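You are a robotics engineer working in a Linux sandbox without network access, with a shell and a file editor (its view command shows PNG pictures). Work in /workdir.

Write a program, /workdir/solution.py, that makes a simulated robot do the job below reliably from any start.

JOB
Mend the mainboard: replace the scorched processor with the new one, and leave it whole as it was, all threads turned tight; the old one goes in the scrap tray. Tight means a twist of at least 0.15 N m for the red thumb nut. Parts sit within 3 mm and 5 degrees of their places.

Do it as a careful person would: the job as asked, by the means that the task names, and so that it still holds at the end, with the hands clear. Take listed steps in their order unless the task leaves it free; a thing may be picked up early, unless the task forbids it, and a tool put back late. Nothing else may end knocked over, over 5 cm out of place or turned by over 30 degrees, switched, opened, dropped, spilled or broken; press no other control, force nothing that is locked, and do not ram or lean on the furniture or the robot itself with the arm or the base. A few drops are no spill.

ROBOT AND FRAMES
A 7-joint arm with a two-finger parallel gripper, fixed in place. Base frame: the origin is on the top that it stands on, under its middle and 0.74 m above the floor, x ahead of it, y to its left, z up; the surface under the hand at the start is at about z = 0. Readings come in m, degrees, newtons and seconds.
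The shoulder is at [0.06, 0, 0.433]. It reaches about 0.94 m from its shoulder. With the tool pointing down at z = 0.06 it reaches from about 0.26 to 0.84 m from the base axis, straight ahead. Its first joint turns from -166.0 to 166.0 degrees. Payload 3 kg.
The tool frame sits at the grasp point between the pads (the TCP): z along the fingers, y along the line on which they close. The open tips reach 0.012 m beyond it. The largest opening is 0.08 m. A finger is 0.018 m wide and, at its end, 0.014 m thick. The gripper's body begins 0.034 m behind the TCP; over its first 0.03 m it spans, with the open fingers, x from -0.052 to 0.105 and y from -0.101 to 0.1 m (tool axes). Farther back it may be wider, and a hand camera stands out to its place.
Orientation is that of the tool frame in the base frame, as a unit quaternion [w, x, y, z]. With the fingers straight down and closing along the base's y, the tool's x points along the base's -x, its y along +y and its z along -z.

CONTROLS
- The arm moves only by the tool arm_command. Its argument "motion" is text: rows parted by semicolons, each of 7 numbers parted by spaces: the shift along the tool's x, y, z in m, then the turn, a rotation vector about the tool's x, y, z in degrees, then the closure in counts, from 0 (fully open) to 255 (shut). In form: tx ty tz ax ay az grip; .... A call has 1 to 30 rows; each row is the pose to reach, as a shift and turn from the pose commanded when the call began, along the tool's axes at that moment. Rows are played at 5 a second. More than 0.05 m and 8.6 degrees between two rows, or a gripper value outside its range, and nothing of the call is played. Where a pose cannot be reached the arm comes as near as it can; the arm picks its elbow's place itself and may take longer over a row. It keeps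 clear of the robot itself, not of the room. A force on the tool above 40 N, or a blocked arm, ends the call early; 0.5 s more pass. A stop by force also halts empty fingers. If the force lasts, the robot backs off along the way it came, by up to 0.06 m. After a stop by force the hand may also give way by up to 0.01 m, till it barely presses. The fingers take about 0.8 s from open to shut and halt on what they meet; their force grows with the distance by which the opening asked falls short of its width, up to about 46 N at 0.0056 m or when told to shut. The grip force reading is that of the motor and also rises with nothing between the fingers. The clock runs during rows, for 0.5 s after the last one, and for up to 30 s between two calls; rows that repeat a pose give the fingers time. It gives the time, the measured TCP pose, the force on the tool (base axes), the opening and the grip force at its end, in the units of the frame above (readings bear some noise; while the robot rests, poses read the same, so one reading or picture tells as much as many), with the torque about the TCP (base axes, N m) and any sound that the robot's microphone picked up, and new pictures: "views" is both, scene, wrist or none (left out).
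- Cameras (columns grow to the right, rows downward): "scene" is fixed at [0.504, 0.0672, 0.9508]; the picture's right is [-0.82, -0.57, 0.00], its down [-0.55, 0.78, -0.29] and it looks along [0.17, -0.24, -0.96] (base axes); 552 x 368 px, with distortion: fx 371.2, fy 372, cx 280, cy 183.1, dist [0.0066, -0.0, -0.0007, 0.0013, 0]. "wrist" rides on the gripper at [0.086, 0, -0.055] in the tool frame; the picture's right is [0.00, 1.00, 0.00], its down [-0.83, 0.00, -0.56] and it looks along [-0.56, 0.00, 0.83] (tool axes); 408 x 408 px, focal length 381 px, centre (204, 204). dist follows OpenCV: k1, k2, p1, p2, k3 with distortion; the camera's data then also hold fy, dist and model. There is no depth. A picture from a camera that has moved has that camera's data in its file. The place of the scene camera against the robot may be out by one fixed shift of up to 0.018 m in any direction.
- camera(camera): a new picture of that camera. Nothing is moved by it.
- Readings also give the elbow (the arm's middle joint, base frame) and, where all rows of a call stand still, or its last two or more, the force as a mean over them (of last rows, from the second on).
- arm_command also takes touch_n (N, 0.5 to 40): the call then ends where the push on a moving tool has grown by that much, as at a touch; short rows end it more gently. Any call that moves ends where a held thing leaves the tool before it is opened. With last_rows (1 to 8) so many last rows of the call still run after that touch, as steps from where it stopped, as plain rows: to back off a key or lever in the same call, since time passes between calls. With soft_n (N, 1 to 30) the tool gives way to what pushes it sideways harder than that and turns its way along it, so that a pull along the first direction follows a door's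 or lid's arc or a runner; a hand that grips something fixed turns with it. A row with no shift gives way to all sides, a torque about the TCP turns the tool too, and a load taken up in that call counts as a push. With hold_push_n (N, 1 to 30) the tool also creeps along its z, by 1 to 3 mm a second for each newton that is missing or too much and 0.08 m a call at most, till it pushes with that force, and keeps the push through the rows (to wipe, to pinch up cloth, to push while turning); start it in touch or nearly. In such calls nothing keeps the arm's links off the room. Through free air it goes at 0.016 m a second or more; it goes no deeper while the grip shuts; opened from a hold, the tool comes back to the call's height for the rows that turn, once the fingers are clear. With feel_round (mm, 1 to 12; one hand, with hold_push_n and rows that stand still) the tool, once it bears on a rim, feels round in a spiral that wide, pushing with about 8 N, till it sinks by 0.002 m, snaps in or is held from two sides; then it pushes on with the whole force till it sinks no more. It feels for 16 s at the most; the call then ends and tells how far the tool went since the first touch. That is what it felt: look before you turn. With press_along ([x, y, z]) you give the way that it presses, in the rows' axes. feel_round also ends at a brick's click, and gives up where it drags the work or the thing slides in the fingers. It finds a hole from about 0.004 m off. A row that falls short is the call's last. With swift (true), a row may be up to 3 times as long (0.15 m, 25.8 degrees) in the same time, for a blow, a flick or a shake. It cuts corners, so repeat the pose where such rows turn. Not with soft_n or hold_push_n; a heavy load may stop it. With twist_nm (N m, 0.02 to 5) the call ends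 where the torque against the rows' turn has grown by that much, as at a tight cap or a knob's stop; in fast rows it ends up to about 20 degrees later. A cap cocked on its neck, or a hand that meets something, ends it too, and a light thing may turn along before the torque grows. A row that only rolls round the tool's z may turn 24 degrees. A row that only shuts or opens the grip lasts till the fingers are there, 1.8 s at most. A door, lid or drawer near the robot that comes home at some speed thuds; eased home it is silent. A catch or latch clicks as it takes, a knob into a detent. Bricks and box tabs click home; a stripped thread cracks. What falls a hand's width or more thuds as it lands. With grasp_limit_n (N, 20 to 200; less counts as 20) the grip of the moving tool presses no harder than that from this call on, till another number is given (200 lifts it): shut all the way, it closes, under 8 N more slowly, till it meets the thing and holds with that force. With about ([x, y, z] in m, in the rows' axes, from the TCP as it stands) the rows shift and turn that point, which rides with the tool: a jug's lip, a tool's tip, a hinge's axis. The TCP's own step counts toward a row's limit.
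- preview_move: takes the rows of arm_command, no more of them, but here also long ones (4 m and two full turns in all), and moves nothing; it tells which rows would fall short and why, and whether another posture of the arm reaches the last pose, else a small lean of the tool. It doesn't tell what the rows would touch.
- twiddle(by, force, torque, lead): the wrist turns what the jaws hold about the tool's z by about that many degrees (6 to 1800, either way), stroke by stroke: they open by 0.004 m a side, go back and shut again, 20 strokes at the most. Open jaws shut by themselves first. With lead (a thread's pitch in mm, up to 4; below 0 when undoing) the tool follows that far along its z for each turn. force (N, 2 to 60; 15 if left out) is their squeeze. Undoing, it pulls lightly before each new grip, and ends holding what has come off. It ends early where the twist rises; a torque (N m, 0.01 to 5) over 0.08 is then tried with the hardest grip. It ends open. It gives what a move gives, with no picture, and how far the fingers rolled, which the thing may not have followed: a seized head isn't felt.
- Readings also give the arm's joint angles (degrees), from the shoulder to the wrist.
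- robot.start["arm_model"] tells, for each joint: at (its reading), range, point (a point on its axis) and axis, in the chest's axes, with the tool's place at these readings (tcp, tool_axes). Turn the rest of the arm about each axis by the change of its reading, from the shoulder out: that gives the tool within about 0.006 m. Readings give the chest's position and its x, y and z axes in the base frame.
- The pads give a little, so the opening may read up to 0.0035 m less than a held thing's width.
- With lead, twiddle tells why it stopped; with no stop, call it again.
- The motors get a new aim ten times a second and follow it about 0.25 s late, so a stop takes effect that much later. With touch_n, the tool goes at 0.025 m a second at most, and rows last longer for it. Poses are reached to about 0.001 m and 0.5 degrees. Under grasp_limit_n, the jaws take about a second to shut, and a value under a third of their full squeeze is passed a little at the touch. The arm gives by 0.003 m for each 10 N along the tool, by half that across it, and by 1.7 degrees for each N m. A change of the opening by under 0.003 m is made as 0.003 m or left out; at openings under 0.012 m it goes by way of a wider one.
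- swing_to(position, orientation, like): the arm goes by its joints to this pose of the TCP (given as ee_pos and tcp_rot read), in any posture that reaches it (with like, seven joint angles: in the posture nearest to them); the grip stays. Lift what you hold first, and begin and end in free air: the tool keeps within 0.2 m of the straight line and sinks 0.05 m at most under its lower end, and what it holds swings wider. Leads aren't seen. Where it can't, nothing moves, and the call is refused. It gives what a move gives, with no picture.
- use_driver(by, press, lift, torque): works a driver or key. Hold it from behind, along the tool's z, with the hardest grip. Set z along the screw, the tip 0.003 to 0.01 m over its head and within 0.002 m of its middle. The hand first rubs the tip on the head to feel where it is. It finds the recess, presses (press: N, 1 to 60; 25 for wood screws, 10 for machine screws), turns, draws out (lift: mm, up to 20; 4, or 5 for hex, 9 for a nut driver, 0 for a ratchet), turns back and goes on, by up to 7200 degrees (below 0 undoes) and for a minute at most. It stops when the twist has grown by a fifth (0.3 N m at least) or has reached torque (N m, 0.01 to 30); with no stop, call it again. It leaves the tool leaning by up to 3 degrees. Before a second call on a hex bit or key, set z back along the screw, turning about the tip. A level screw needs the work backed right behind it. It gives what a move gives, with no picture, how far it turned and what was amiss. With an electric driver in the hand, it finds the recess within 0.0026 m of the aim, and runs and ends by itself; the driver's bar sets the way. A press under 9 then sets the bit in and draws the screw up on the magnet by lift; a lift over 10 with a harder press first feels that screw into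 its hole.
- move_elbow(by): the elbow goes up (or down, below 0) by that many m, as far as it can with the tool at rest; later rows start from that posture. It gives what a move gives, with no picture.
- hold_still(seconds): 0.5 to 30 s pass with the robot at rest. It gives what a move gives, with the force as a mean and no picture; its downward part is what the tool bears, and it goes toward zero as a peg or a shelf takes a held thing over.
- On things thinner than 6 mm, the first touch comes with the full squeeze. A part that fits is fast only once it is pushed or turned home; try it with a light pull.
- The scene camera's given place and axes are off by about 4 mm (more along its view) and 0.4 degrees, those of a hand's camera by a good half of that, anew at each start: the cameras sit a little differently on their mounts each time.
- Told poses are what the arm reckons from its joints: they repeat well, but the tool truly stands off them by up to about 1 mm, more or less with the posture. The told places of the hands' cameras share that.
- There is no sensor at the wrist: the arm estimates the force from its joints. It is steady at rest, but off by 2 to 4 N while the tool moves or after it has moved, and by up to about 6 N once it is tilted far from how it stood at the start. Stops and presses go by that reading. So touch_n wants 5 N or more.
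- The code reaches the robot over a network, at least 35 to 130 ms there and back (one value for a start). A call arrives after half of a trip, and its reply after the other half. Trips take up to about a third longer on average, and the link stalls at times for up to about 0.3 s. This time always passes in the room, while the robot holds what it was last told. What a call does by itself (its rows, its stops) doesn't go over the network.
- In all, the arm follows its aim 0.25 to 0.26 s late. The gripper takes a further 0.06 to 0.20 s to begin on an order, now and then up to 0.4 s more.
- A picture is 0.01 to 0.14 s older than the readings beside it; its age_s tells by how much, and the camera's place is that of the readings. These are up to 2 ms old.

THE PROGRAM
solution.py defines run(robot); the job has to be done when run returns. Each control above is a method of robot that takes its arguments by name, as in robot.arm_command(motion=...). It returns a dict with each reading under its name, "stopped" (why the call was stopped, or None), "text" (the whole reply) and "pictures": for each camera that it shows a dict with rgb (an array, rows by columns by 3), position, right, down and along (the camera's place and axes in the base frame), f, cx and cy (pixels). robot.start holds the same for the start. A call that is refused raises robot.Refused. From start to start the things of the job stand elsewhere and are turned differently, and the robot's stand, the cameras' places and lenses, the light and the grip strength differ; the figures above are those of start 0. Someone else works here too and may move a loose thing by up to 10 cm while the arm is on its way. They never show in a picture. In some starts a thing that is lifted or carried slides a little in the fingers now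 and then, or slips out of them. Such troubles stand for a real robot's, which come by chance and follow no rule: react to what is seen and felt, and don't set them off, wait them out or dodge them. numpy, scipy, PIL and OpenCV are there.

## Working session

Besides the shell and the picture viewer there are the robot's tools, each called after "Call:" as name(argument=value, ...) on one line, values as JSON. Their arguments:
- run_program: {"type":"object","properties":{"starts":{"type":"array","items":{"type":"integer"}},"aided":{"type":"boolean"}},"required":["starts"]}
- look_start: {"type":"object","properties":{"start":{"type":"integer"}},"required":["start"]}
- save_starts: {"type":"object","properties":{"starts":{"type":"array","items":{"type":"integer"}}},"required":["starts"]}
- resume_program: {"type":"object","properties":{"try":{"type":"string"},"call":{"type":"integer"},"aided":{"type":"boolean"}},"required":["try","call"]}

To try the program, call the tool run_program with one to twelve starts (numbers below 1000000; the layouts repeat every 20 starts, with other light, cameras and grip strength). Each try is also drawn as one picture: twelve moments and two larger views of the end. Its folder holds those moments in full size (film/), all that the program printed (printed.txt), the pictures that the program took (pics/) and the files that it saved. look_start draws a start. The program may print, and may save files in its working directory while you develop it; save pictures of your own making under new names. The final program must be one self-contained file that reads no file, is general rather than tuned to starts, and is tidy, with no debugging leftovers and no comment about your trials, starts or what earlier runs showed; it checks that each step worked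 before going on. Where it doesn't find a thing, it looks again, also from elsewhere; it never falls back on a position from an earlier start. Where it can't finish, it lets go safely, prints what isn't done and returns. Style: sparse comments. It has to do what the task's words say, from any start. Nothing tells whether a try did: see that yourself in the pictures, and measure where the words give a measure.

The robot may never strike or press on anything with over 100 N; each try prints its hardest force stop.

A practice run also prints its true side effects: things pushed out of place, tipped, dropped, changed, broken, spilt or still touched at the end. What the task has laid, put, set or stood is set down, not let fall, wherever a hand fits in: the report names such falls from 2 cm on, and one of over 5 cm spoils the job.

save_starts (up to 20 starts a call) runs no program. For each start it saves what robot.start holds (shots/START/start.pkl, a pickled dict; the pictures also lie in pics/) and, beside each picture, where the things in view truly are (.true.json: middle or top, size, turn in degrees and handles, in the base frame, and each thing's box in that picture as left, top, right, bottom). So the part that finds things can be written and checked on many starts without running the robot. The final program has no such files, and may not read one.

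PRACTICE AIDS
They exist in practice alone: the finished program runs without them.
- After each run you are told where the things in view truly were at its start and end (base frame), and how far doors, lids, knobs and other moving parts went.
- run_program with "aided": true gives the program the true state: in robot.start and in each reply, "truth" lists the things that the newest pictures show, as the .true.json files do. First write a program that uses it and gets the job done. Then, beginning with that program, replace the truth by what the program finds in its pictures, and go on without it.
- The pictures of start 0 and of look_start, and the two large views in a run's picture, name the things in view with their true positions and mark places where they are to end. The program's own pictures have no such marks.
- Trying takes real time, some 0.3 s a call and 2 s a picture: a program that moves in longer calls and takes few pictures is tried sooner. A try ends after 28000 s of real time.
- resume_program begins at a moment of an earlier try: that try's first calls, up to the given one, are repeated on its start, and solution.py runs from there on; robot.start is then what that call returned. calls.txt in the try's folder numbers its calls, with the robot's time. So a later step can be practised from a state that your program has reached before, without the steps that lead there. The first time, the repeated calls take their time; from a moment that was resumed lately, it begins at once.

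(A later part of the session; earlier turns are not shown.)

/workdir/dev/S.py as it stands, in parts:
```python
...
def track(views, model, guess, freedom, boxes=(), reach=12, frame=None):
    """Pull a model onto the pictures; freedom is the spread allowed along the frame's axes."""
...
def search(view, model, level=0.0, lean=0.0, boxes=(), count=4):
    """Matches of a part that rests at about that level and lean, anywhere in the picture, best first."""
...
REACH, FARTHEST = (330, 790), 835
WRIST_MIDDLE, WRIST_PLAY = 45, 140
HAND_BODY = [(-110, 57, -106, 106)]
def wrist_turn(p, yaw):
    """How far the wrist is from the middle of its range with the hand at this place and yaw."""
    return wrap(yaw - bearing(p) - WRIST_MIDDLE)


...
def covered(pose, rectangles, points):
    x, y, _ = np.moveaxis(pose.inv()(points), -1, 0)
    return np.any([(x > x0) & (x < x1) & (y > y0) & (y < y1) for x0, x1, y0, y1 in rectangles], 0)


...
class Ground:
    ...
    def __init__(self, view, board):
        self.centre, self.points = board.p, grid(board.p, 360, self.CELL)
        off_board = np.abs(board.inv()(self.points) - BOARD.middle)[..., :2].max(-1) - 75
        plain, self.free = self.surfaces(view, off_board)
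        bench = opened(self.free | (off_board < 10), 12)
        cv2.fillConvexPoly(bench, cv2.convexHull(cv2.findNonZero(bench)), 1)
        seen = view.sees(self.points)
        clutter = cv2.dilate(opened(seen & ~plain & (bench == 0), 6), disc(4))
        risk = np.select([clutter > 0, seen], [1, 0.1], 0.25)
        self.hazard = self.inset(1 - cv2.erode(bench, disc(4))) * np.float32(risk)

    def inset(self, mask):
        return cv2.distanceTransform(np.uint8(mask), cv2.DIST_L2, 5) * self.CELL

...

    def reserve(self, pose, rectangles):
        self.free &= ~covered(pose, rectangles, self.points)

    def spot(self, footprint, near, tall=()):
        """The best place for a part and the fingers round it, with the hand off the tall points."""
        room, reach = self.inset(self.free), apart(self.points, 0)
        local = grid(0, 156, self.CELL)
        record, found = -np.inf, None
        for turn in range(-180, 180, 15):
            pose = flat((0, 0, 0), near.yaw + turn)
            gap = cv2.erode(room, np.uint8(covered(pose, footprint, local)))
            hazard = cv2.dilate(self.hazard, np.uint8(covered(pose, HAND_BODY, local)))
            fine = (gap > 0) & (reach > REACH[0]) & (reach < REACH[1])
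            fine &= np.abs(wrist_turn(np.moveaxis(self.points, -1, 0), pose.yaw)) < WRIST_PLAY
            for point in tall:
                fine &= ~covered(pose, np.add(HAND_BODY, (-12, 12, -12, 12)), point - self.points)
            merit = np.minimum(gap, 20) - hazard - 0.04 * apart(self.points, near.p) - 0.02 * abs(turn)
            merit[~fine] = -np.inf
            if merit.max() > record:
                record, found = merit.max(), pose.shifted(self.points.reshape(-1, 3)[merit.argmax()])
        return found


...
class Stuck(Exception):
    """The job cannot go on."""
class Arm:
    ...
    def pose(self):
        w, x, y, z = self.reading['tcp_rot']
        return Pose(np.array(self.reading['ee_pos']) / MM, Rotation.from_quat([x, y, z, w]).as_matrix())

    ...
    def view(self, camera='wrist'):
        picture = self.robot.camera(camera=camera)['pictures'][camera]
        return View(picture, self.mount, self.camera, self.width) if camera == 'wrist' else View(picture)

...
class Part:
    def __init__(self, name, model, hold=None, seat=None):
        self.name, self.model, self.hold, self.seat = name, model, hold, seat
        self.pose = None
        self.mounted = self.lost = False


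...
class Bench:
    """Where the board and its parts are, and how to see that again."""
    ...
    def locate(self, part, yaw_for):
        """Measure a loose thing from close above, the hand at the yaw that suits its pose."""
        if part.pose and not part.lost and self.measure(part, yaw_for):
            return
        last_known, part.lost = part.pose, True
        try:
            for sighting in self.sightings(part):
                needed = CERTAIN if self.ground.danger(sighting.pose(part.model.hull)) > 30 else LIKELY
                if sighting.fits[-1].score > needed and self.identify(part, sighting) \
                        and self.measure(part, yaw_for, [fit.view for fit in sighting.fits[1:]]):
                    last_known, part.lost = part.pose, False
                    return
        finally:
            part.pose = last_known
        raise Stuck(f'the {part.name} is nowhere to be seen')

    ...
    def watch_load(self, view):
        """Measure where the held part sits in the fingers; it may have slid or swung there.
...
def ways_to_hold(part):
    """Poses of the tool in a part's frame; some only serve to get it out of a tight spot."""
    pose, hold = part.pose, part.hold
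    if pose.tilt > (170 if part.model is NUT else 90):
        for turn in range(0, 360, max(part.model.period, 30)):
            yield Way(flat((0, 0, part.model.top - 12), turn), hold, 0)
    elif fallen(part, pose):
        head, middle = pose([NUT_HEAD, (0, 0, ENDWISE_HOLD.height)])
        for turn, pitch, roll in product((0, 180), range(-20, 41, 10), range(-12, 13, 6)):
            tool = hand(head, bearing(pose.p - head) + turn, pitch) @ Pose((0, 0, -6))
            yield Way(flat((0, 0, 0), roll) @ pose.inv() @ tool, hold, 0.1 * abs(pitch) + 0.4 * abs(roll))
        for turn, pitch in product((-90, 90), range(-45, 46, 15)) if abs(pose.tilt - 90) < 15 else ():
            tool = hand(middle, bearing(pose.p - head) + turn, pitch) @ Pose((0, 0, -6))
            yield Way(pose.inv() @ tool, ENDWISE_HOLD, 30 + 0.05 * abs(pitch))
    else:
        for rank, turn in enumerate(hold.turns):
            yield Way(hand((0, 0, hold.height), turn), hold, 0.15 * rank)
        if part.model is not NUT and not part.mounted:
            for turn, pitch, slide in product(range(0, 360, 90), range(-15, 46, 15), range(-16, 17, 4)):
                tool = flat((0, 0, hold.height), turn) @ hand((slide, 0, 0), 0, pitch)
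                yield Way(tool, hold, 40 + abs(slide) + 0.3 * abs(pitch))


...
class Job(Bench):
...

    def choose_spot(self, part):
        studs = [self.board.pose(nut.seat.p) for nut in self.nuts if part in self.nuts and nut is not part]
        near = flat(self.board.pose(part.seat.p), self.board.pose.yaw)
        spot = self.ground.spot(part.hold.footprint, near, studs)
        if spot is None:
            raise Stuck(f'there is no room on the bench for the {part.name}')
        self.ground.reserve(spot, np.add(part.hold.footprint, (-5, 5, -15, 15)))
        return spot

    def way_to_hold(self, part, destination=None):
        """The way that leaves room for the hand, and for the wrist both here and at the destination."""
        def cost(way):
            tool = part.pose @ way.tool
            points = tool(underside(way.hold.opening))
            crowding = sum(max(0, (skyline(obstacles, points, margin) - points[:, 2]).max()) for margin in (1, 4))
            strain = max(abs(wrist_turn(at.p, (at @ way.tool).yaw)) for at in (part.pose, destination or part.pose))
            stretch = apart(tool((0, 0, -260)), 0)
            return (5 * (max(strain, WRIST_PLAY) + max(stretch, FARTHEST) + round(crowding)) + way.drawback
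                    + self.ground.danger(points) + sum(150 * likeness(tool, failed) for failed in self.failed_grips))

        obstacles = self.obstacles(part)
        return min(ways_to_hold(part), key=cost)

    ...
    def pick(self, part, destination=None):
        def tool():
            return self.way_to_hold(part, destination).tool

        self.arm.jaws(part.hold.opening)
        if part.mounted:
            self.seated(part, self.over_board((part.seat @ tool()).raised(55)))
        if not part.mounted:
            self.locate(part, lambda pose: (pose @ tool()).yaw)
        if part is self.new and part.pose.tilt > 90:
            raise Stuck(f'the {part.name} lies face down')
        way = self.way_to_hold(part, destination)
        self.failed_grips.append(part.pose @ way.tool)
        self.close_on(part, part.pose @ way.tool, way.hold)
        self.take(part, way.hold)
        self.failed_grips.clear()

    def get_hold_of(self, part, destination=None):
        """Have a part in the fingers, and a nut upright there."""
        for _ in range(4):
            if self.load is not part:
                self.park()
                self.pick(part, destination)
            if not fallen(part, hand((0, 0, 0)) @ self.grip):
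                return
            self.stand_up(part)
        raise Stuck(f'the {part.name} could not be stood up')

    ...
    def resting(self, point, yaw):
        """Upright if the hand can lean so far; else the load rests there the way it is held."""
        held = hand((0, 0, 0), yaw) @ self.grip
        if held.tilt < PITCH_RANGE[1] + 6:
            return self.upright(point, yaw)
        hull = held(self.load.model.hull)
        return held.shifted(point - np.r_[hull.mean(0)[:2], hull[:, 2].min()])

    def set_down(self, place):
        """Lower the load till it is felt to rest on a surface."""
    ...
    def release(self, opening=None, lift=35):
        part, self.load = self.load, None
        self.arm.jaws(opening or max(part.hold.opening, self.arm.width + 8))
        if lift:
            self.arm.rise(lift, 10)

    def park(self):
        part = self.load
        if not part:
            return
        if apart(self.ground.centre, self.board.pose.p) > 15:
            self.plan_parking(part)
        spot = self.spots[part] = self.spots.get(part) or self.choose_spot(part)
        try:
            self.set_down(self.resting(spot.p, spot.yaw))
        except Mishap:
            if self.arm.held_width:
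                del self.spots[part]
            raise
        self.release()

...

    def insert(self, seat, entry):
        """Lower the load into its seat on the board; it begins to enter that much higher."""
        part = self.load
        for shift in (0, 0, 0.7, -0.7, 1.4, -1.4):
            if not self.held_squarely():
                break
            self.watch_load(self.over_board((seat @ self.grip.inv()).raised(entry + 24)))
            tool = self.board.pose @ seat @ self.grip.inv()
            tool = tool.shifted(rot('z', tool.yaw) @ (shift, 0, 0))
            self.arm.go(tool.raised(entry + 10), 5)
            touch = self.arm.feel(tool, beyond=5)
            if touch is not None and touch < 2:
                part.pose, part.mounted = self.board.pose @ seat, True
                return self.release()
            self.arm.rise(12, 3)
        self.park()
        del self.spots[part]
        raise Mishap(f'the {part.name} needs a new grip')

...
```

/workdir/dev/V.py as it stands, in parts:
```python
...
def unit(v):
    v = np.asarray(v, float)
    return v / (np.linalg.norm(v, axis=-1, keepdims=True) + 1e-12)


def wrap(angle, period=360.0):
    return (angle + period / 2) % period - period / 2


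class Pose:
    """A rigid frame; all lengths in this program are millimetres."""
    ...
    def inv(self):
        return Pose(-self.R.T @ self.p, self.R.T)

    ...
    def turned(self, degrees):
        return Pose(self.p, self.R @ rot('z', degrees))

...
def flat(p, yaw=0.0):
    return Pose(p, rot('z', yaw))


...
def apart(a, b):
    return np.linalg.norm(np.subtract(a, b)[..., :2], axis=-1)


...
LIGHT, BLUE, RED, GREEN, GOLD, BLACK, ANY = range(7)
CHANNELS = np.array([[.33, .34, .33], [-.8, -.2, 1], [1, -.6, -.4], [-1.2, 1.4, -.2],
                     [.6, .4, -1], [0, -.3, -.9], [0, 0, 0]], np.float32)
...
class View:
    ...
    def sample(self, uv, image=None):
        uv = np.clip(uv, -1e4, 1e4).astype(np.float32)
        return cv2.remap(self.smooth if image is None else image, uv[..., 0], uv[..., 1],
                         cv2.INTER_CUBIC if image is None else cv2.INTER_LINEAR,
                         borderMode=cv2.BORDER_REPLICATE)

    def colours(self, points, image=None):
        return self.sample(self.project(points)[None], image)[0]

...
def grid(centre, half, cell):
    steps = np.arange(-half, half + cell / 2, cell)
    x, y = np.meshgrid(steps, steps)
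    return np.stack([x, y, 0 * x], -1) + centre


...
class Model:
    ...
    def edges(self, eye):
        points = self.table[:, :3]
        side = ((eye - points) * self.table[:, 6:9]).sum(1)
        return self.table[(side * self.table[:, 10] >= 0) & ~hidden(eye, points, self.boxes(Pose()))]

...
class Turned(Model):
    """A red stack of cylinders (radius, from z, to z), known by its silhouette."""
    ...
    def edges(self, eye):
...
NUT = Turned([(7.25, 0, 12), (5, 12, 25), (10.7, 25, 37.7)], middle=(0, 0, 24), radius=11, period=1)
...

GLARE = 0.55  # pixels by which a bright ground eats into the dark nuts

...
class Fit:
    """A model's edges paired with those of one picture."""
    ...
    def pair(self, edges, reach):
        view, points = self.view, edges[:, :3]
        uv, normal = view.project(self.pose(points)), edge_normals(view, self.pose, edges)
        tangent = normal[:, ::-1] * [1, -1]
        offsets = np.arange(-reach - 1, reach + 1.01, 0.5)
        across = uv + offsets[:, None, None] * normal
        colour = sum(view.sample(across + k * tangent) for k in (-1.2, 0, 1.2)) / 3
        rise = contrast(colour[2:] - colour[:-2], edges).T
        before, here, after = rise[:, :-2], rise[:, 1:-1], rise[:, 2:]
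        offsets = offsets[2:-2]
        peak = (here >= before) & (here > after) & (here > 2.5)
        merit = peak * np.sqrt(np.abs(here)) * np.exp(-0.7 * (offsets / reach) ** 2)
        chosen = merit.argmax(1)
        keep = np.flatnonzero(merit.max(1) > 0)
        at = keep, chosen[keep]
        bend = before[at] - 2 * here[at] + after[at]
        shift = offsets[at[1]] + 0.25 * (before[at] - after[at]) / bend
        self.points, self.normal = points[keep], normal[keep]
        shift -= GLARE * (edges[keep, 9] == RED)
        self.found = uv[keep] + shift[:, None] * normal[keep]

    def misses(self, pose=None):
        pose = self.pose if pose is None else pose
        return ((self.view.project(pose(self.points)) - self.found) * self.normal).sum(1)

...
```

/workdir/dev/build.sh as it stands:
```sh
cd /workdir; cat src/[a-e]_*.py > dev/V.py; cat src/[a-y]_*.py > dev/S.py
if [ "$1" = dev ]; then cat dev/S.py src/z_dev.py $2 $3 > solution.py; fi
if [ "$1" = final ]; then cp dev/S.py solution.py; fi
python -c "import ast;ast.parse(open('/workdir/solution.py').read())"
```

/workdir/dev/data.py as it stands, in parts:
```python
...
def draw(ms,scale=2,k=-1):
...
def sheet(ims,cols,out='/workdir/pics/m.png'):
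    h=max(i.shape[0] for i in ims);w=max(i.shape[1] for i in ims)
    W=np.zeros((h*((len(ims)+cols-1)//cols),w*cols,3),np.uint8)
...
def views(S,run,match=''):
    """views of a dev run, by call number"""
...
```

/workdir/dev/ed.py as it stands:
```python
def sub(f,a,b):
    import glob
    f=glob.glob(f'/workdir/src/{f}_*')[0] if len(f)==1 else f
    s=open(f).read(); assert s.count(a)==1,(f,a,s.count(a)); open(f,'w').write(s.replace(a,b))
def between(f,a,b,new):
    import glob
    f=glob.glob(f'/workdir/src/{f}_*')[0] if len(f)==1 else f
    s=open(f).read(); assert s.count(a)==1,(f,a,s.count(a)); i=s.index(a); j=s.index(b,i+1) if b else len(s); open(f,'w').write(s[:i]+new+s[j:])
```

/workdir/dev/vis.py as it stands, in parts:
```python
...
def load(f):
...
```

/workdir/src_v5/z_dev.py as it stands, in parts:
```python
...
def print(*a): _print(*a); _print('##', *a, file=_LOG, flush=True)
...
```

```bash
cd /workdir/dev && cat > e40.py <<'EOF'
from ed import *
sub('h',"self.mounted = self.lost = False","self.mounted = self.lost = self.astray = False")
sub('h',"last_known, part.lost = part.pose, True\n        try:","last_known, part.lost, part.astray = part.pose, True, bool(part.pose)\n        try:")
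sub('i',"if part.model is not NUT and not part.mounted:","if part.model is not NUT and part.astray:")
sub('i',"""        self.failed_grips.append(part.pose @ way.tool)
""","""        self.failed_grips.append(part.pose @ way.tool)
        part.astray = not part.mounted
""")
sub('i',"""        self.failed_grips.clear()
""","""        self.failed_grips.clear()
        part.astray = False
""")
between('f',"    def reserve(self","        local = grid(0, 156",'''    def claim(self, part, pose):
        self.claims[part] = covered(pose, np.add(part.hold.footprint, (-5, 5, -15, 15)), self.points)

    def give_up(self, part):
        self.free &= ~self.claims.pop(part, np.False_)

    def spot(self, part, near, tall, skew):
        """The best place for a part and the fingers round it, with the hand off the tall points.

        The hand brings the part at the place's yaw plus the skew, and fetches it without.
        """
        taken = np.any([claim for other, claim in self.claims.items() if other is not part], 0)
        room, reach = self.inset(self.free & ~taken), apart(self.points, 0)
''')
between('f',"            gap = cv2.erode(room","            for point in tall",'''            gap = cv2.erode(room, np.uint8(covered(pose, part.hold.footprint, local)))
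            body = covered(pose, HAND_BODY, local) | covered(pose.turned(skew), HAND_BODY, local)
            hazard = cv2.dilate(self.hazard, np.uint8(body))
            fine = (gap > 0) & (reach > REACH[0]) & (reach < REACH[1])
            for yaw in (pose.yaw, pose.yaw + skew):
                fine &= np.abs(wrist_turn(np.moveaxis(self.points, -1, 0), yaw)) < WRIST_PLAY
''')
sub('f',"self.centre, self.points = board.p, grid(board.p, 360, self.CELL)","self.centre, self.points, self.claims = board.p, grid(board.p, 360, self.CELL), {}")
between('i',"    def choose_spot(self","    def way_to_hold",'''    def choose_spot(self, part, skew=0):
        studs = [self.board.pose(nut.seat.p) for nut in self.nuts if part in self.nuts and nut is not part]
        spot = self.ground.spot(part, flat(self.board.pose(part.seat.p), self.board.pose.yaw), studs, skew)
        if spot is None:
            raise Stuck(f'there is no room on the bench for the {part.name}')
        self.ground.claim(part, spot)
        return spot

''')
between('i',"        spot = self.spots[part] = self.spots.get(part)","    def insert(self",'''        skew = 90 * round(self.skew() / 90)
        if skew or part not in self.spots:
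            self.spots[part] = self.choose_spot(part, skew)
        try:
            self.set_down(self.resting(self.spots[part].p, self.spots[part].yaw + skew))
        except Mishap:
            if self.arm.held_width:
                self.ground.give_up(part)
                del self.spots[part]
            raise
        self.release()

    def skew(self):
        """By how much the hand is turned from a grip with which the load can go on the board."""
        board = self.board.pose
        skews = [wrap(self.grip.inv().yaw - turn) for turn in self.load.hold.turns
                 if abs(wrist_turn(board.p, board.yaw + turn)) < WRIST_PLAY + 10]
        return 0 if self.load.model is NUT else min(skews, key=abs)

    def held_squarely(self):
        way = self.grip.inv()
        return way.tilt > 172 and abs(self.skew()) < 20 and apart(way.p, 0) < 3

''')
sub('i',"""        self.park()
        del self.spots[part]
""","""        self.park()
""")
EOF
python e40.py && sh build.sh && cd .. && grep -n "watch_load NUT" runs/019_start10[346]/log.txt | cut -c1-220
```

```text
runs/019_start103/log.txt:78:      fit watch_load NUT 0.81/63 [ 480.44 -425.03   42.07] y-90.11 tl0.1 d [-0.36  0.36 -0.01  0.    0.01 -0.  ] grip [-0.26  0.38 32.4 ] *0/20 first 0.81
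runs/019_start103/log.txt:126:      fit watch_load NUT 0.83/61 [ 647.25 -272.53   45.33] y14.66 tl0.8 d [ 0.25  0.22 -0.34  0.   -0.66 -0.  ] grip [ 0.09  0.28 31.16] *10/20 first 0.62
runs/019_start103/log.txt:314:      fit watch_load NUT 0.88/62 [ 480.07 -301.36   67.11] y0.15 tl0.8 d [ 0.81  0.37 -4.19 -0.03 -0.58 -0.  ] grip [ 0.89  0.49 31.04] *12/20 first 0.75
runs/019_start103/log.txt:323:      fit watch_load NUT 0.88/62 [ 479.9  -301.55   64.59] y0.20 tl0.1 d [ 0.12  0.01 -0.01 -0.01  0.   -0.01] grip [ 1.01  0.5  31.03] *0/1 first 0.88
runs/019_start103/log.txt:332:      fit watch_load NUT 0.79/62 [ 479.31 -300.95   64.98] y0.68 tl0.0 d [ 0.76  0.01 -0.01  0.    0.   -0.  ] grip [ 1.77  0.51 31.03] *0/20 first 0.79
runs/019_start103/log.txt:341:      fit watch_load NUT 0.78/67 [ 478.09 -301.4    64.55] y0.35 tl0.1 d [ 1.75 -0.1  -0.01 -0.    0.01 -0.01] grip [ 3.53  0.41 31.01] *0/20 first 0.73
runs/019_start103/log.txt:349:      fit watch_load NUT 0.81/67 [ 479.08 -425.15   42.39] y-90.23 tl0.1 d [ 0.07 -0.14 -0.01  0.01  0.01 -0.  ] grip [ 3.61  0.26 31.  ] *0/20 first 0.81
runs/019_start103/log.txt:370:      fit watch_load NUT 0.88/62 [ 480.6  -300.78   66.32] y-0.12 tl0.2 d [ 0.01  0.31 -3.43  0.01  0.    0.  ] grip [ 0.22  0.4  31.7 ] *1/20 first 0.72
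runs/019_start103/log.txt:422:      fit watch_load NUT 0.86/64 [ 580.29 -301.24   65.2 ] y-29.49 tl0.3 d [-0.15  0.23 -0.01  0.02  0.03 -0.01] grip [ 0.01  0.25 32.41] *0/1 first 0.86
runs/019_start104/log.txt:78:      fit watch_load NUT 0.88/73 [ 527.75 -375.46   37.61] y-89.97 tl0.1 d [ 0.02  0.38 -4.12 -0.01  0.04 -0.01] grip [-0.31  0.49 38.38] *5/20 first 0.35
runs/019_start104/log.txt:126:      fit watch_load NUT 0.76/61 [ 714.42 -188.57   42.93] y44.54 tl0.2 d [ 0.71  0.57 -0.01  0.    0.02 -0.  ] grip [ 0.72  0.57 32.89] *0/20 first 0.76
runs/019_start104/log.txt:430:      fit watch_load NUT 0.92/61 [ 527.12 -251.34   67.84] y6.73 tl0.4 d [ 2.8   0.57 -0.57  0.03 -0.41 -0.  ] grip [ 2.58  0.56 30.15] *10/20 first 0.70
runs/019_start104/log.txt:439:      fit watch_load NUT 0.92/61 [ 529.33 -251.37   64.79] y6.71 tl0.1 d [ 0.08 -0.    0.   -0.01 -0.01 -0.01] grip [ 2.65  0.56 30.15] *0/1 first 0.92
runs/019_start104/log.txt:448:      fit watch_load NUT 0.91/61 [ 529.32 -251.19   64.97] y6.41 tl0.3 d [-0.05 -0.01  0.   -0.   -0.02 -0.  ] grip [ 2.59  0.56 30.16] *0/1 first 0.91
runs/019_start104/log.txt:456:      fit watch_load NUT 0.92/61 [ 529.39 -251.2    64.86] y6.42 tl0.3 d [ 0.04 -0.01  0.   -0.01 -0.02 -0.  ] grip [ 2.61  0.55 30.16] *0/1 first 0.92
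runs/019_start104/log.txt:467:      fit watch_load NUT 0.89/61 [ 529.4  -251.13   64.88] y6.87 tl0.2 d [ 0.37 -0.06  0.    0.01 -0.01  0.  ] grip [ 2.97  0.49 30.16] *0/1 first 0.89
runs/019_start104/log.txt:475:      fit watch_load NUT 0.92/61 [ 527.82 -375.95   42.82] y-89.71 tl0.2 d [-0.24 -0.01  0.    0.   -0.01  0.  ] grip [ 2.73  0.47 30.16] *0/1 first 0.92
runs/019_start104/log.txt:496:      fit watch_load NUT 0.82/61 [ 530.57 -250.76   65.93] y6.53 tl0.4 d [ 0.01  0.53 -2.18  0.01  0.05  0.  ] grip [-0.26  0.47 32.64] *1/20 first 0.77
runs/019_start104/log.txt:546:      fit watch_load NUT 0.92/61 [ 629.82 -250.79   65.48] y6.54 tl0.2 d [-0.05  0.43 -0.01  0.01  0.03 -0.01] grip [ 0.37  0.57 32.81] *0/1 first 0.92
runs/019_start106/log.txt:77:      fit watch_load NUT 0.85/68 [ 478.63 -376.46   42.97] y-89.73 tl0.3 d [ 1.6  -0.55 -0.   -0.01  0.01  0.01] grip [ 1.69 -0.66 31.98] *0/20 first 0.81
runs/019_start106/log.txt:125:      fit watch_load NUT 0.87/70 [ 654.64 -208.99   43.23] y15.08 tl0.2 d [ 0.41 -0.56 -0.02  0.01  0.03 -0.01] grip [ 0.47 -0.54 32.86] *0/1 first 0.87
runs/019_start106/log.txt:292:      fit watch_load NUT 0.91/63 [ 476.68 -254.34   68.03] y4.59 tl0.9 d [ 3.59 -0.59 -5.53  0.05 -0.87  0.  ] grip [ 3.24 -0.61 29.53] *12/20 first 0.55
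runs/019_start106/log.txt:300:      fit watch_load NUT 0.88/62 [ 478.53 -378.22   43.35] y-89.75 tl0.3 d [-0.1  -0.   -0.   -0.   -0.01 -0.  ] grip [ 3.14 -0.61 29.53] *0/1 first 0.88
runs/019_start106/log.txt:322:      fit watch_load NUT 0.86/65 [ 475.61 -253.76   67.4 ] y4.06 tl0.8 d [ 4.14 -0.54 -0.86  0.05 -0.82  0.01] grip [ 3.56 -0.61 30.49] *10/20 first 0.62
runs/019_start106/log.txt:330:      fit watch_load NUT 0.83/67 [ 556.79 -377.71   43.01] y-90.02 tl0.0 d [-0.11  0.   -0.   -0.   -0.01 -0.01] grip [ 3.44 -0.61 30.49] *0/20 first 0.83
runs/019_start106/log.txt:350:      fit watch_load NUT 0.87/65 [ 476.25 -253.49   67.75] y4.25 tl0.8 d [ 4.1  -0.5  -1.1  -0.02 -0.77 -0.  ] grip [ 3.71 -0.58 29.85] *10/20 first 0.67
runs/019_start106/log.txt:358:      fit watch_load NUT 0.86/65 [ 462.24 -145.54   42.67] y104.50 tl0.2 d [-0.18 -0.05  0.01 -0.01 -0.   -0.02] grip [ 3.53 -0.62 29.86] *0/1 first 0.86
runs/019_start106/log.txt:379:      fit watch_load NUT 0.91/62 [ 477.59 -254.24   67.42] y5.01 tl0.6 d [ 2.57 -0.43 -4.45 -0.19 -0.53 -0.01] grip [ 2.35 -0.36 30.2 ] *12/20 first 0.66
runs/019_start106/log.txt:388:      fit watch_load NUT 0.91/62 [ 479.77 -253.44   64.46] y4.68 tl0.3 d [-0.05 -0.   -0.01 -0.02  0.02 -0.02] grip [ 2.31 -0.35 30.19] *0/1 first 0.91
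runs/019_start106/log.txt:398:      fit watch_load NUT 0.86/64 [ 479.02 -252.58   64.36] y4.64 tl0.3 d [ 0.26 -0.02 -0.01 -0.01  0.02 -0.02] grip [ 2.59 -0.36 30.18] *0/1 first 0.86
runs/019_start106/log.txt:407:      fit watch_load NUT 0.87/64 [ 479.44 -253.58   64.78] y4.68 tl0.4 d [ 0.02 -0.01 -0.01 -0.02  0.02 -0.02] grip [ 2.62 -0.37 30.17] *0/1 first 0.87
runs/019_start106/log.txt:421:      fit watch_load NUT 0.90/63 [ 480.39 -253.08   64.45] y4.60 tl0.1 d [-0.12 -0.13 -0.01  0.02 -0.01  0.02] grip [ 2.5  -0.51 30.17] *0/1 first 0.90
runs/019_start106/log.txt:430:      fit watch_load NUT 0.88/62 [ 480.71 -252.51   64.16] y4.56 tl0.1 d [ 0.    0.03 -0.    0.01 -0.02  0.02] grip [ 2.49 -0.48 30.16] *0/1 first 0.88
runs/019_start106/log.txt:439:      fit watch_load NUT 0.90/62 [ 461.11 -347.65   43.55] y-89.90 tl0.3 d [-0.13 -0.01 -0.    0.   -0.02  0.01] grip [ 2.35 -0.49 30.17] *0/1 first 0.90
runs/019_start106/log.txt:460:      fit watch_load NUT 0.86/73 [ 478.42 -253.42   65.71] y4.51 tl0.3 d [ 2.16 -0.43 -5.03  0.04  0.1  -0.  ] grip [ 2.46 -0.46 32.33] *13/20 first 0.54
runs/019_start106/log.txt:512:      fit watch_load NUT 0.91/65 [ 579.62 -253.46   65.83] y-25.84 tl0.0 d [ 0.01 -0.54 -2.9   0.    0.03  0.  ] grip [ 0.01 -0.57 32.35] *1/20 first 0.84
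```

```bash
cd /workdir/dev && cat > t32.py <<'EOF'
import S,data,re,glob,pickle,numpy as np,json
out=[]
for d in sorted(glob.glob('/workdir/runs/01[6789]_start*')):
    run=d.split('/')[-1]
    try: L=open(d+'/log.txt').read().split('\n')
    except: continue
    n=None; calls=[]
    for l in L:
        m=re.match(r'(\d+) PIC',l)
        if m: n=int(m[1])
        if 'fit watch_load NUT' in l: calls.append((n,l))
    if not calls: continue
    try: V=data.views(S,run,'set_down|insert')
    except Exception as e: print(run,e); continue
    for n,l in calls:
        v=V.get(n)
        if v is None or not v.truth: continue
        T=[t for t in v.truth if t['name']=='red thumb nut' and 'centre' in t and np.linalg.norm(np.array(t['centre'])*1e3-v.tool.p)<30]
        if not T or T[0]['tilt']>3 or v.tool.tilt<175: continue
        t=T[0]; P=S.flat(np.r_[np.array(t['centre'][:2])*1e3,(t['foot_top_z'][0]*1e3+t['foot_top_z'][1]*1e3-37.7+t['centre'][2]*1e3-18.85)/3],v.tool.yaw)
        v.rgb=v.rgb.astype(np.uint8); v.smooth=None
        out.append((run,n,v,P,'insert' in v.name and 'park' not in v.name,l))
pickle.dump(out,open('/tmp/nutviews.pkl','wb')); print(len(out))
EOF
time python t32.py
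```

```text
124
real	0m15.087s
user	0m13.577s
sys	0m0.775s
```

```bash
cd /workdir/dev && cat > t33.py <<'EOF'
import S,data,pickle,numpy as np,cv2,inspect,textwrap
np.set_printoptions(suppress=True,precision=2,linewidth=200)
D=pickle.load(open('/tmp/nutviews.pkl','rb'))
for r in D:
    v=r[2]; v.rgb=v.rgb.astype(np.float32); v.smooth=cv2.GaussianBlur(v.rgb,(0,0),.7)
if __name__=='__main__':
    ims=[]
    for run,n,v,P,ins,l in D:
        if run in('019_start106','019_start104','019_start103') and ins and len(ims)<30:
            if (run,) not in [x[0] for x in ims]:
                m=S.track([v],S.NUT,P,(.3,1,.3,0,0,0),reach=3,frame=v.tool)
                ims.append(((run,),data.draw([m],4)[700:1450,500:1130])); print(run,n,(v.tool.inv()@P).p,(v.tool.inv()@m.pose).p,m.score)
    data.sheet([i for _,i in ims],3)
EOF
python t33.py
```

```text
019_start103 199 [-1.03  0.84 33.01] [-0.68  0.36 32.9 ] 0.782608695652174
019_start104 274 [-0.2  -0.44 32.51] [ 0.3   0.56 32.65] 0.7384615384615385
019_start106 188 [ 0.9  -0.46 31.41] [ 1.53 -0.53 31.54] 0.8309859154929577
```

View /workdir/pics/m.png

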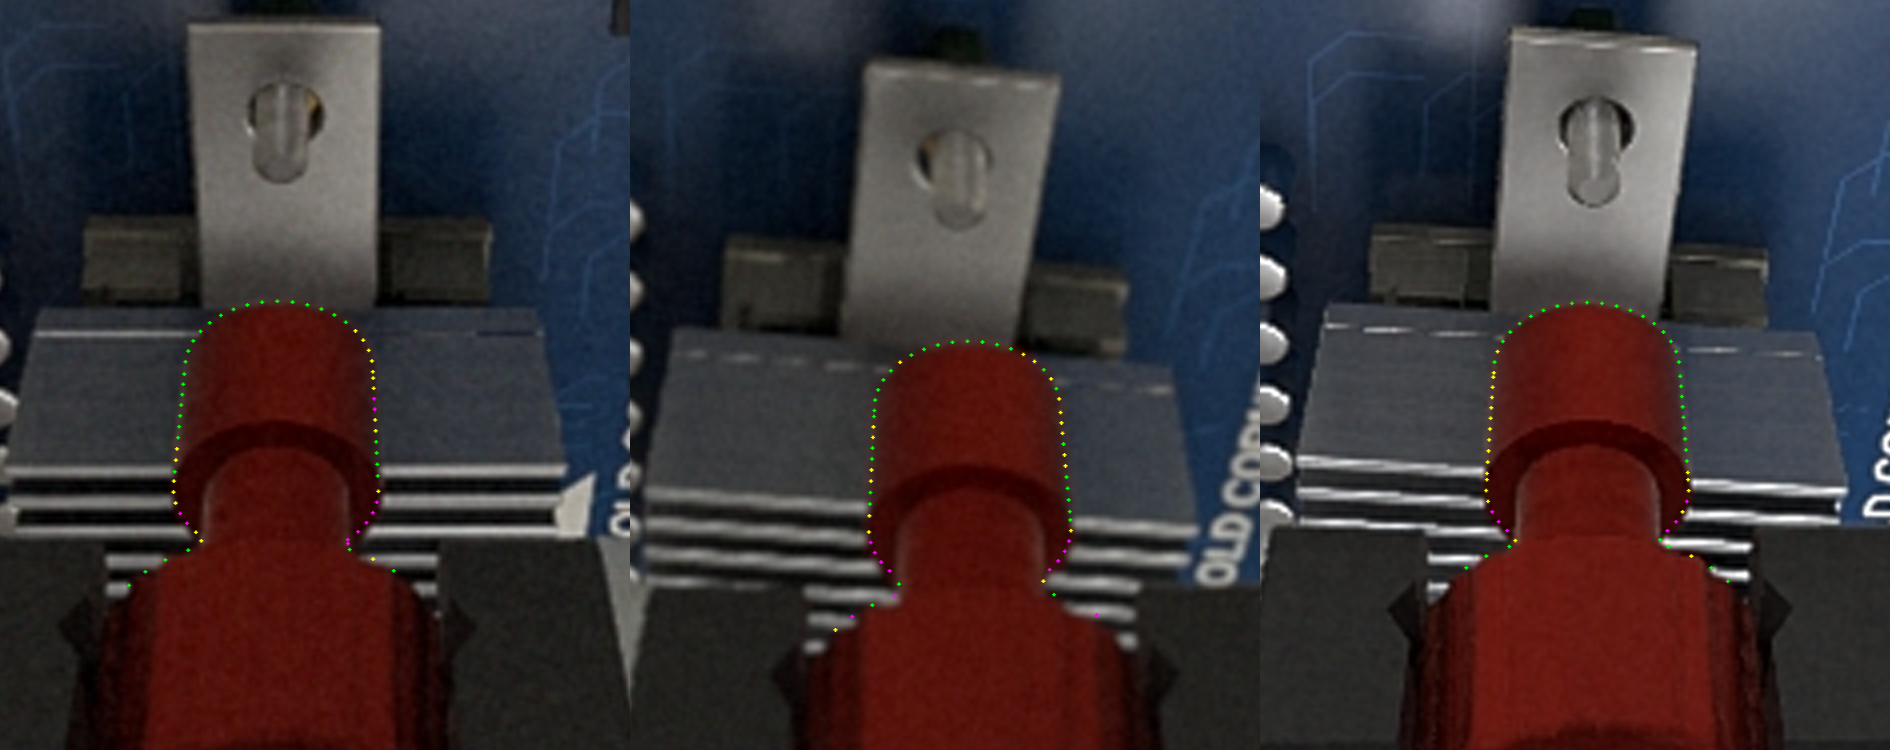

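```bash
cd /workdir/dev && cat > t34.py <<'EOF'
from t33 import *
S.GLARE=0
rows=[]
for run,n,v,P,ins,l in D:
    sight=S.unit(P((0,0,6))-v.eye.p); y=v.tool.R[:,1]; x=S.unit(np.cross(y,sight)); fr=S.Pose(P.p,np.c_[x,np.cross(sight,x),sight])
    m=S.track([v],S.NUT,P,(2,2,0,0,0,0),reach=6,frame=fr)
    f=S.Fit(v,S.NUT,m.pose,3,())
    mi=f.misses()
    o=v.sample((f.found-3*f.normal)[None])[0]; i=v.sample((f.found+3*f.normal)[None])[0]
    side=np.abs(f.normal[:,0])>0.9
    rows.append((run,n,ins,np.median(mi[side]),np.median(o[side].mean(1)),np.median(i[side].mean(1)),np.median(o[side]@S.CHANNELS[S.RED]),np.median(i[side]@S.CHANNELS[S.RED])))
A=np.array([r[2:] for r in rows],float)
c=(A[:,2]-A[:,3])/(A[:,2]+A[:,3])
for lo in np.arange(-.2,.9,.1):
    k=(c>=lo)&(c<lo+.1)
    if k.any(): print(f'{lo:.1f}',k.sum(),A[k].mean(0),A[k,1].std())
print(np.polyfit(c,A[:,1],1), np.std(A[:,1]-np.polyval(np.polyfit(c,A[:,1],1),c)),A[:,1].std())
for r,cc in zip(rows,c):
    if r[0].startswith('019'): print(r[0],r[1],r[2],f'{r[3]:.2f} c {cc:.2f}')
EOF
python t34.py | head -80
```

```text
0.1 13 [ 0.92  0.25 61.92 43.   -0.92 46.24] 0.12150092896296588
0.2 21 [ 0.9   0.16 62.83 38.93  1.73 46.67] 0.17960291588717447
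0.3 41 [ 0.   -0.04 97.14 46.   13.83 60.9 ] 0.16350065355712123
0.4 33 [  0.    -0.13 136.13  50.94  20.42  64.46] 0.17562457543601445
0.5 14 [  0.64  -0.3  151.41  43.49  23.5   55.48] 0.29733705796403626
0.6 2 [  1.     0.04 157.83  37.16   5.25  47.98] 0.07274966873167636
[-1.32  0.46] 0.18681816973994092 0.24423870279465004
019_start100 43 False -0.66 c 0.49
019_start100 78 False -0.26 c 0.38
019_start100 189 True 0.05 c 0.25
019_start100 230 True -0.67 c 0.55
019_start101 44 False 0.06 c 0.36
019_start101 78 False 0.06 c 0.44
019_start101 192 True 0.06 c 0.23
019_start101 227 True -0.03 c 0.60
019_start102 44 False 0.03 c 0.27
019_start102 78 False -0.54 c 0.50
019_start102 199 True -0.24 c 0.22
019_start102 234 True -1.02 c 0.56
019_start103 44 False 0.12 c 0.36
019_start103 78 False -0.13 c 0.46
019_start103 199 True 0.35 c 0.22
019_start103 205 True 0.36 c 0.23
019_start103 211 True 0.39 c 0.21
019_start103 238 True 0.34 c 0.23
019_start103 273 True 0.02 c 0.57
019_start104 44 False 0.01 c 0.35
019_start104 78 False -0.15 c 0.45
019_start104 274 True 0.11 c 0.20
019_start104 280 True 0.20 c 0.24
019_start104 286 True 0.11 c 0.24
019_start104 292 True 0.16 c 0.23
019_start104 299 True 0.17 c 0.25
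019_start104 305 False 0.01 c 0.33
019_start104 320 True 0.14 c 0.21
019_start104 354 True -0.30 c 0.60
019_start105 44 False 0.16 c 0.35
019_start105 78 False 0.23 c 0.39
019_start105 178 True 0.20 c 0.28
019_start105 213 True 0.11 c 0.64
019_start106 44 False 0.00 c 0.38
019_start106 79 False 0.07 c 0.46
019_start106 188 True 0.12 c 0.19
019_start106 194 False -0.02 c 0.35
019_start106 210 True 0.38 c 0.21
019_start106 216 False -0.03 c 0.31
019_start106 231 True 0.29 c 0.17
019_start106 237 False -0.11 c 0.47
019_start106 252 True 0.20 c 0.19
019_start106 258 True 0.38 c 0.21
019_start106 265 True 0.40 c 0.19
019_start106 271 True 0.24 c 0.19
019_start106 280 True 0.37 c 0.19
019_start106 286 True 0.20 c 0.20
019_start106 293 False -0.10 c 0.42
019_start106 308 True 0.42 c 0.17
019_start106 343 True -0.08 c 0.56
019_start107 44 False -0.11 c 0.34
019_start107 78 False -0.31 c 0.45
019_start107 181 True 0.11 c 0.19
019_start107 188 True 0.03 c 0.20
019_start107 195 True 0.07 c 0.18
019_start107 201 True -0.12 c 0.20
019_start107 237 True -0.32 c 0.58
019_start108 44 False -0.12 c 0.40
019_start108 78 False -0.12 c 0.43
019_start109 44 False 0.01 c 0.35
019_start109 78 False -0.44 c 0.50
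019_start109 176 True 0.23 c 0.18
019_start109 210 True -0.25 c 0.60
019_start110 44 False 0.29 c 0.38
019_start110 91 False 0.03 c 0.42
019_start110 185 True 0.40 c 0.24
019_start110 219 True -0.38 c 0.58
019_start111 44 False -0.16 c 0.35
019_start111 79 False -0.21 c 0.49
019_start111 220 True 0.16 c 0.17
019_start111 254 True -0.42 c 0.60
```

```bash
cd /workdir/dev && cat > e41.py <<'EOF'
from ed import *
sub('e',"GLARE = 0.55  # pixels by which a bright ground eats into the dark nuts","GLARE = 1.3  # pixels by which a bright ground eats into the dark nuts, at full contrast")
sub('e',"""        shift -= GLARE * (edges[keep, 9] == RED)
        self.found = uv[keep] + shift[:, None] * normal[keep]
""","""        self.found = uv[keep] + shift[:, None] * normal[keep]
        if len(keep) and edges[0, 9] == RED:
            outer, inner = view.sample(self.found + np.multiply.outer((-3, 3), self.normal)).mean(2) + 1
            self.found -= GLARE * ((outer - inner) / (outer + inner))[:, None] * self.normal
""")
EOF
python e41.py; sh build.sh; cat > t35.py <<'EOF'
from t33 import *
import sys
def nut(r0=7.4,r1=5,r2=10.7,z1=12,z2=25): return S.Turned([(r0,0,z1),(r1,z1,z2),(r2,z2,37.7)],middle=(0,0,24),radius=11,period=1)
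def ev(M):
    R=[];res={}
    for run,n,v,P,ins,l in D:
        sight=S.unit(P((0,0,6))-v.eye.p); y=v.tool.R[:,1]; x=S.unit(np.cross(y,sight)); fr=S.Pose(P.p,np.c_[x,np.cross(sight,x),sight])
        m=S.track([v],M,P,(2,2,0,0,0,0),reach=6,frame=fr)
        m2=S.track([v],M,m.pose,(3,1.5,2,.3,3,1),reach=6,frame=v.tool)
        R.append((ins*(1+(v.colours(m.pose([(0,12,6),(0,-12,6)])).mean()>100)),m.score,m2.score,(m2.pose.p-P.p)@sight,(m.pose.p-P.p)@x))
        f=m.fits[0]; mi=f.misses(); z=f.points[:,2]; r=np.hypot(*f.points[:,:2].T)
        for k,s in dict(bot=(z<.01),side=(z>.1)&(z<11.9)&(r>6)&(r<8),top=(z>11.4)&(r>6)&(r<8),neck=r<6,head0=(r>9)&(z<26),head=(r>9)&(z>26)).items():
            if s.any(): res.setdefault(k,[]).append(np.median(mi[s]))
    R=np.array(R)
    for k in range(3): print('  ',k,(R[:,0]==k).sum(),R[R[:,0]==k,1:].mean(0),R[R[:,0]==k,1:].std(0),R[R[:,0]==k,1].min())
    print('  ',{k:(round(float(np.mean(x)),2),len(x)) for k,x in res.items()})
for kw in eval(sys.argv[1]): print(kw); ev(nut(**kw))
EOF
python t35.py "[dict(r0=7.25),dict(r0=7.4),dict(r0=7.5)]"
```

```text
{'r0': 7.25}
   0 82 [ 0.8   0.9  -2.    0.05] [0.08 0.03 1.01 0.55] 0.6119402985074627
   1 31 [ 0.75  0.89 -2.35  0.16] [0.1  0.02 0.97 0.36] 0.4782608695652174
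   2 11 [ 0.86  0.9  -1.18 -0.01] [0.09 0.01 1.27 0.46] 0.6119402985074627
   {'bot': (0.25, 124), 'side': (0.41, 124), 'top': (1.09, 124), 'head0': (-0.43, 124), 'head': (0.82, 74), 'neck': (-0.04, 114)}
{'r0': 7.4}
   0 82 [ 0.89  0.91 -0.56 -0.06] [0.04 0.02 0.7  0.54] 0.746268656716418
   1 31 [ 0.85  0.89 -0.64  0.06] [0.06 0.02 0.56 0.39] 0.704225352112676
   2 11 [ 0.89  0.91  0.3  -0.07] [0.05 0.01 1.1  0.48] 0.759493670886076
   {'bot': (0.11, 124), 'side': (-0.07, 124), 'top': (0.49, 124), 'head0': (-0.06, 123), 'neck': (0.19, 115), 'head': (0.48, 71)}
{'r0': 7.5}
   0 82 [ 0.9   0.91  0.2  -0.12] [0.03 0.02 0.73 0.54] 0.7681159420289855
   1 31 [ 0.87  0.9   0.02 -0.01] [0.05 0.03 0.61 0.37] 0.7333333333333333
   2 11 [ 0.86  0.91  1.1  -0.13] [0.12 0.03 1.22 0.48] 0.48717948717948717
   {'bot': (0.01, 124), 'side': (-0.37, 124), 'top': (0.09, 124), 'head0': (0.13, 123), 'neck': (0.3, 105), 'head': (0.25, 71)}
```

```bash
cd /workdir/dev && python -c "
from ed import *
sub('d','(7.25, 0, 12)','(7.45, 0, 12)')" && sh build.sh && cat ../src_v5/[a-y]_*.py > S5.py && cat > t36.py <<'EOF'
from t33 import *
import types,re
E=[]
for run,n,v,P,ins,l in D:
    true=v.tool.inv()@P
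    prior=v.tool.inv()@S.flat(v.tool((0,0,32.8)),0)
    b=types.SimpleNamespace(load=types.SimpleNamespace(model=S.NUT),grip=prior)
    S.Bench.watch_load(b,v)
    e=b.grip.p-true.p; E.append(e)
    if abs(e[0])>1.3 or abs(e[2])>1.6: print(run,n,ins,true.p,b.grip.p,round(180-b.grip.tilt,1))
print(np.mean(E,0),np.std(E,0))
EOF
python t36.py
cat > t37.py <<'EOF'
import S,S5,data,re,glob,numpy as np
np.set_printoptions(suppress=True,precision=2,linewidth=200)
R={}
for d in sorted(glob.glob('/workdir/runs/01[89]_start*')):
    run=d.split('/')[-1]
    V=data.views(S,run,'nut.*(engage|measure|sightings)')
    n=None
    seen=set()
    for l in open(d+'/log.txt'):
        m=re.match(r'(\d+) PIC',l)
        if m: n=int(m[1])
        m=re.search(r'fit (engage|measure|cross_bearing) NUT (\S+)/\d+ \[(.*?)\] y(\S+) tl(\S+)',l)
        if m and n in V and n not in seen and float(m[5])<3 and float(m[2])>.5:
            seen.add(n)
            P=S.flat(np.array(m[3].split(),float),0); v=V[n]
            fr=(.1,.1,3,0,0,0) if m[1]=='engage' else (4,4,0,0,0,4)
            a=S5.track([v],S5.NUT,P,fr,reach=4); b=S.track([v],S.NUT,P,fr,reach=4)
            R.setdefault(m[1],[]).append(np.r_[a.score,b.score,v.tool.R.T@(b.pose.p-a.pose.p)])
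for k,x in R.items(): x=np.array(x); print(k,len(x),x.mean(0),x.std(0),x.min(0))
EOF
python t37.py
```

```text
016_start61 85 False [ 0.73 -1.09 33.69] [ 2.11 -1.05 32.81] 0.2
016_start62 86 False [-1.74  1.26 33.22] [-0.36  0.85 32.8 ] 0.2
017_start70 198 False [ 1.17 -0.22 33.45] [-0.13 -0.2  32.8 ] 0.3
017_start71 209 False [ 0.14  0.1  32.31] [-1.44 -0.21 32.79] 0.1
018_start66 73 False [ 3.49  1.09 33.21] [ 2.06  0.09 32.81] 0.5
018_start69 72 False [-1.04 -1.5  32.99] [-0.02  0.03 31.11] 0.4
018_start69 136 False [-2.01 -1.54 35.02] [-0.05  0.32 32.82] 0.1
019_start102 199 True [ 1.03  0.28 31.93] [-0.6   0.39 32.78] 0.2
019_start102 234 True [ 0.27  1.45 32.61] [-1.26  0.79 32.82] 0.4
019_start108 78 False [-0.49  1.12 31.98] [-2.06  0.73 32.79] 0.4
019_start109 78 False [ 1.35 -1.17 32.4 ] [-0.02 -0.58 32.78] 0.3
019_start111 44 False [ 0.4  -1.2  32.55] [-0.93 -0.6  32.8 ] 0.1
[-0.06 -0.06 -0.04] [0.74 0.65 0.53]
engage 215 [ 0.79  0.78 -0.04 -0.03 -0.07] [0.07 0.07 0.02 0.03 0.15] [ 0.6   0.61 -0.1  -0.14 -0.3 ]
measure 68 [ 0.91  0.9  -0.14 -0.01 -0.  ] [0.06 0.06 0.08 0.05 0.  ] [ 0.62  0.64 -0.3  -0.15 -0.  ]
cross_bearing 29 [ 0.89  0.89 -0.09  0.01  0.  ] [0.1  0.1  0.12 0.04 0.  ] [ 0.47  0.48 -0.33 -0.08 -0.  ]
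```

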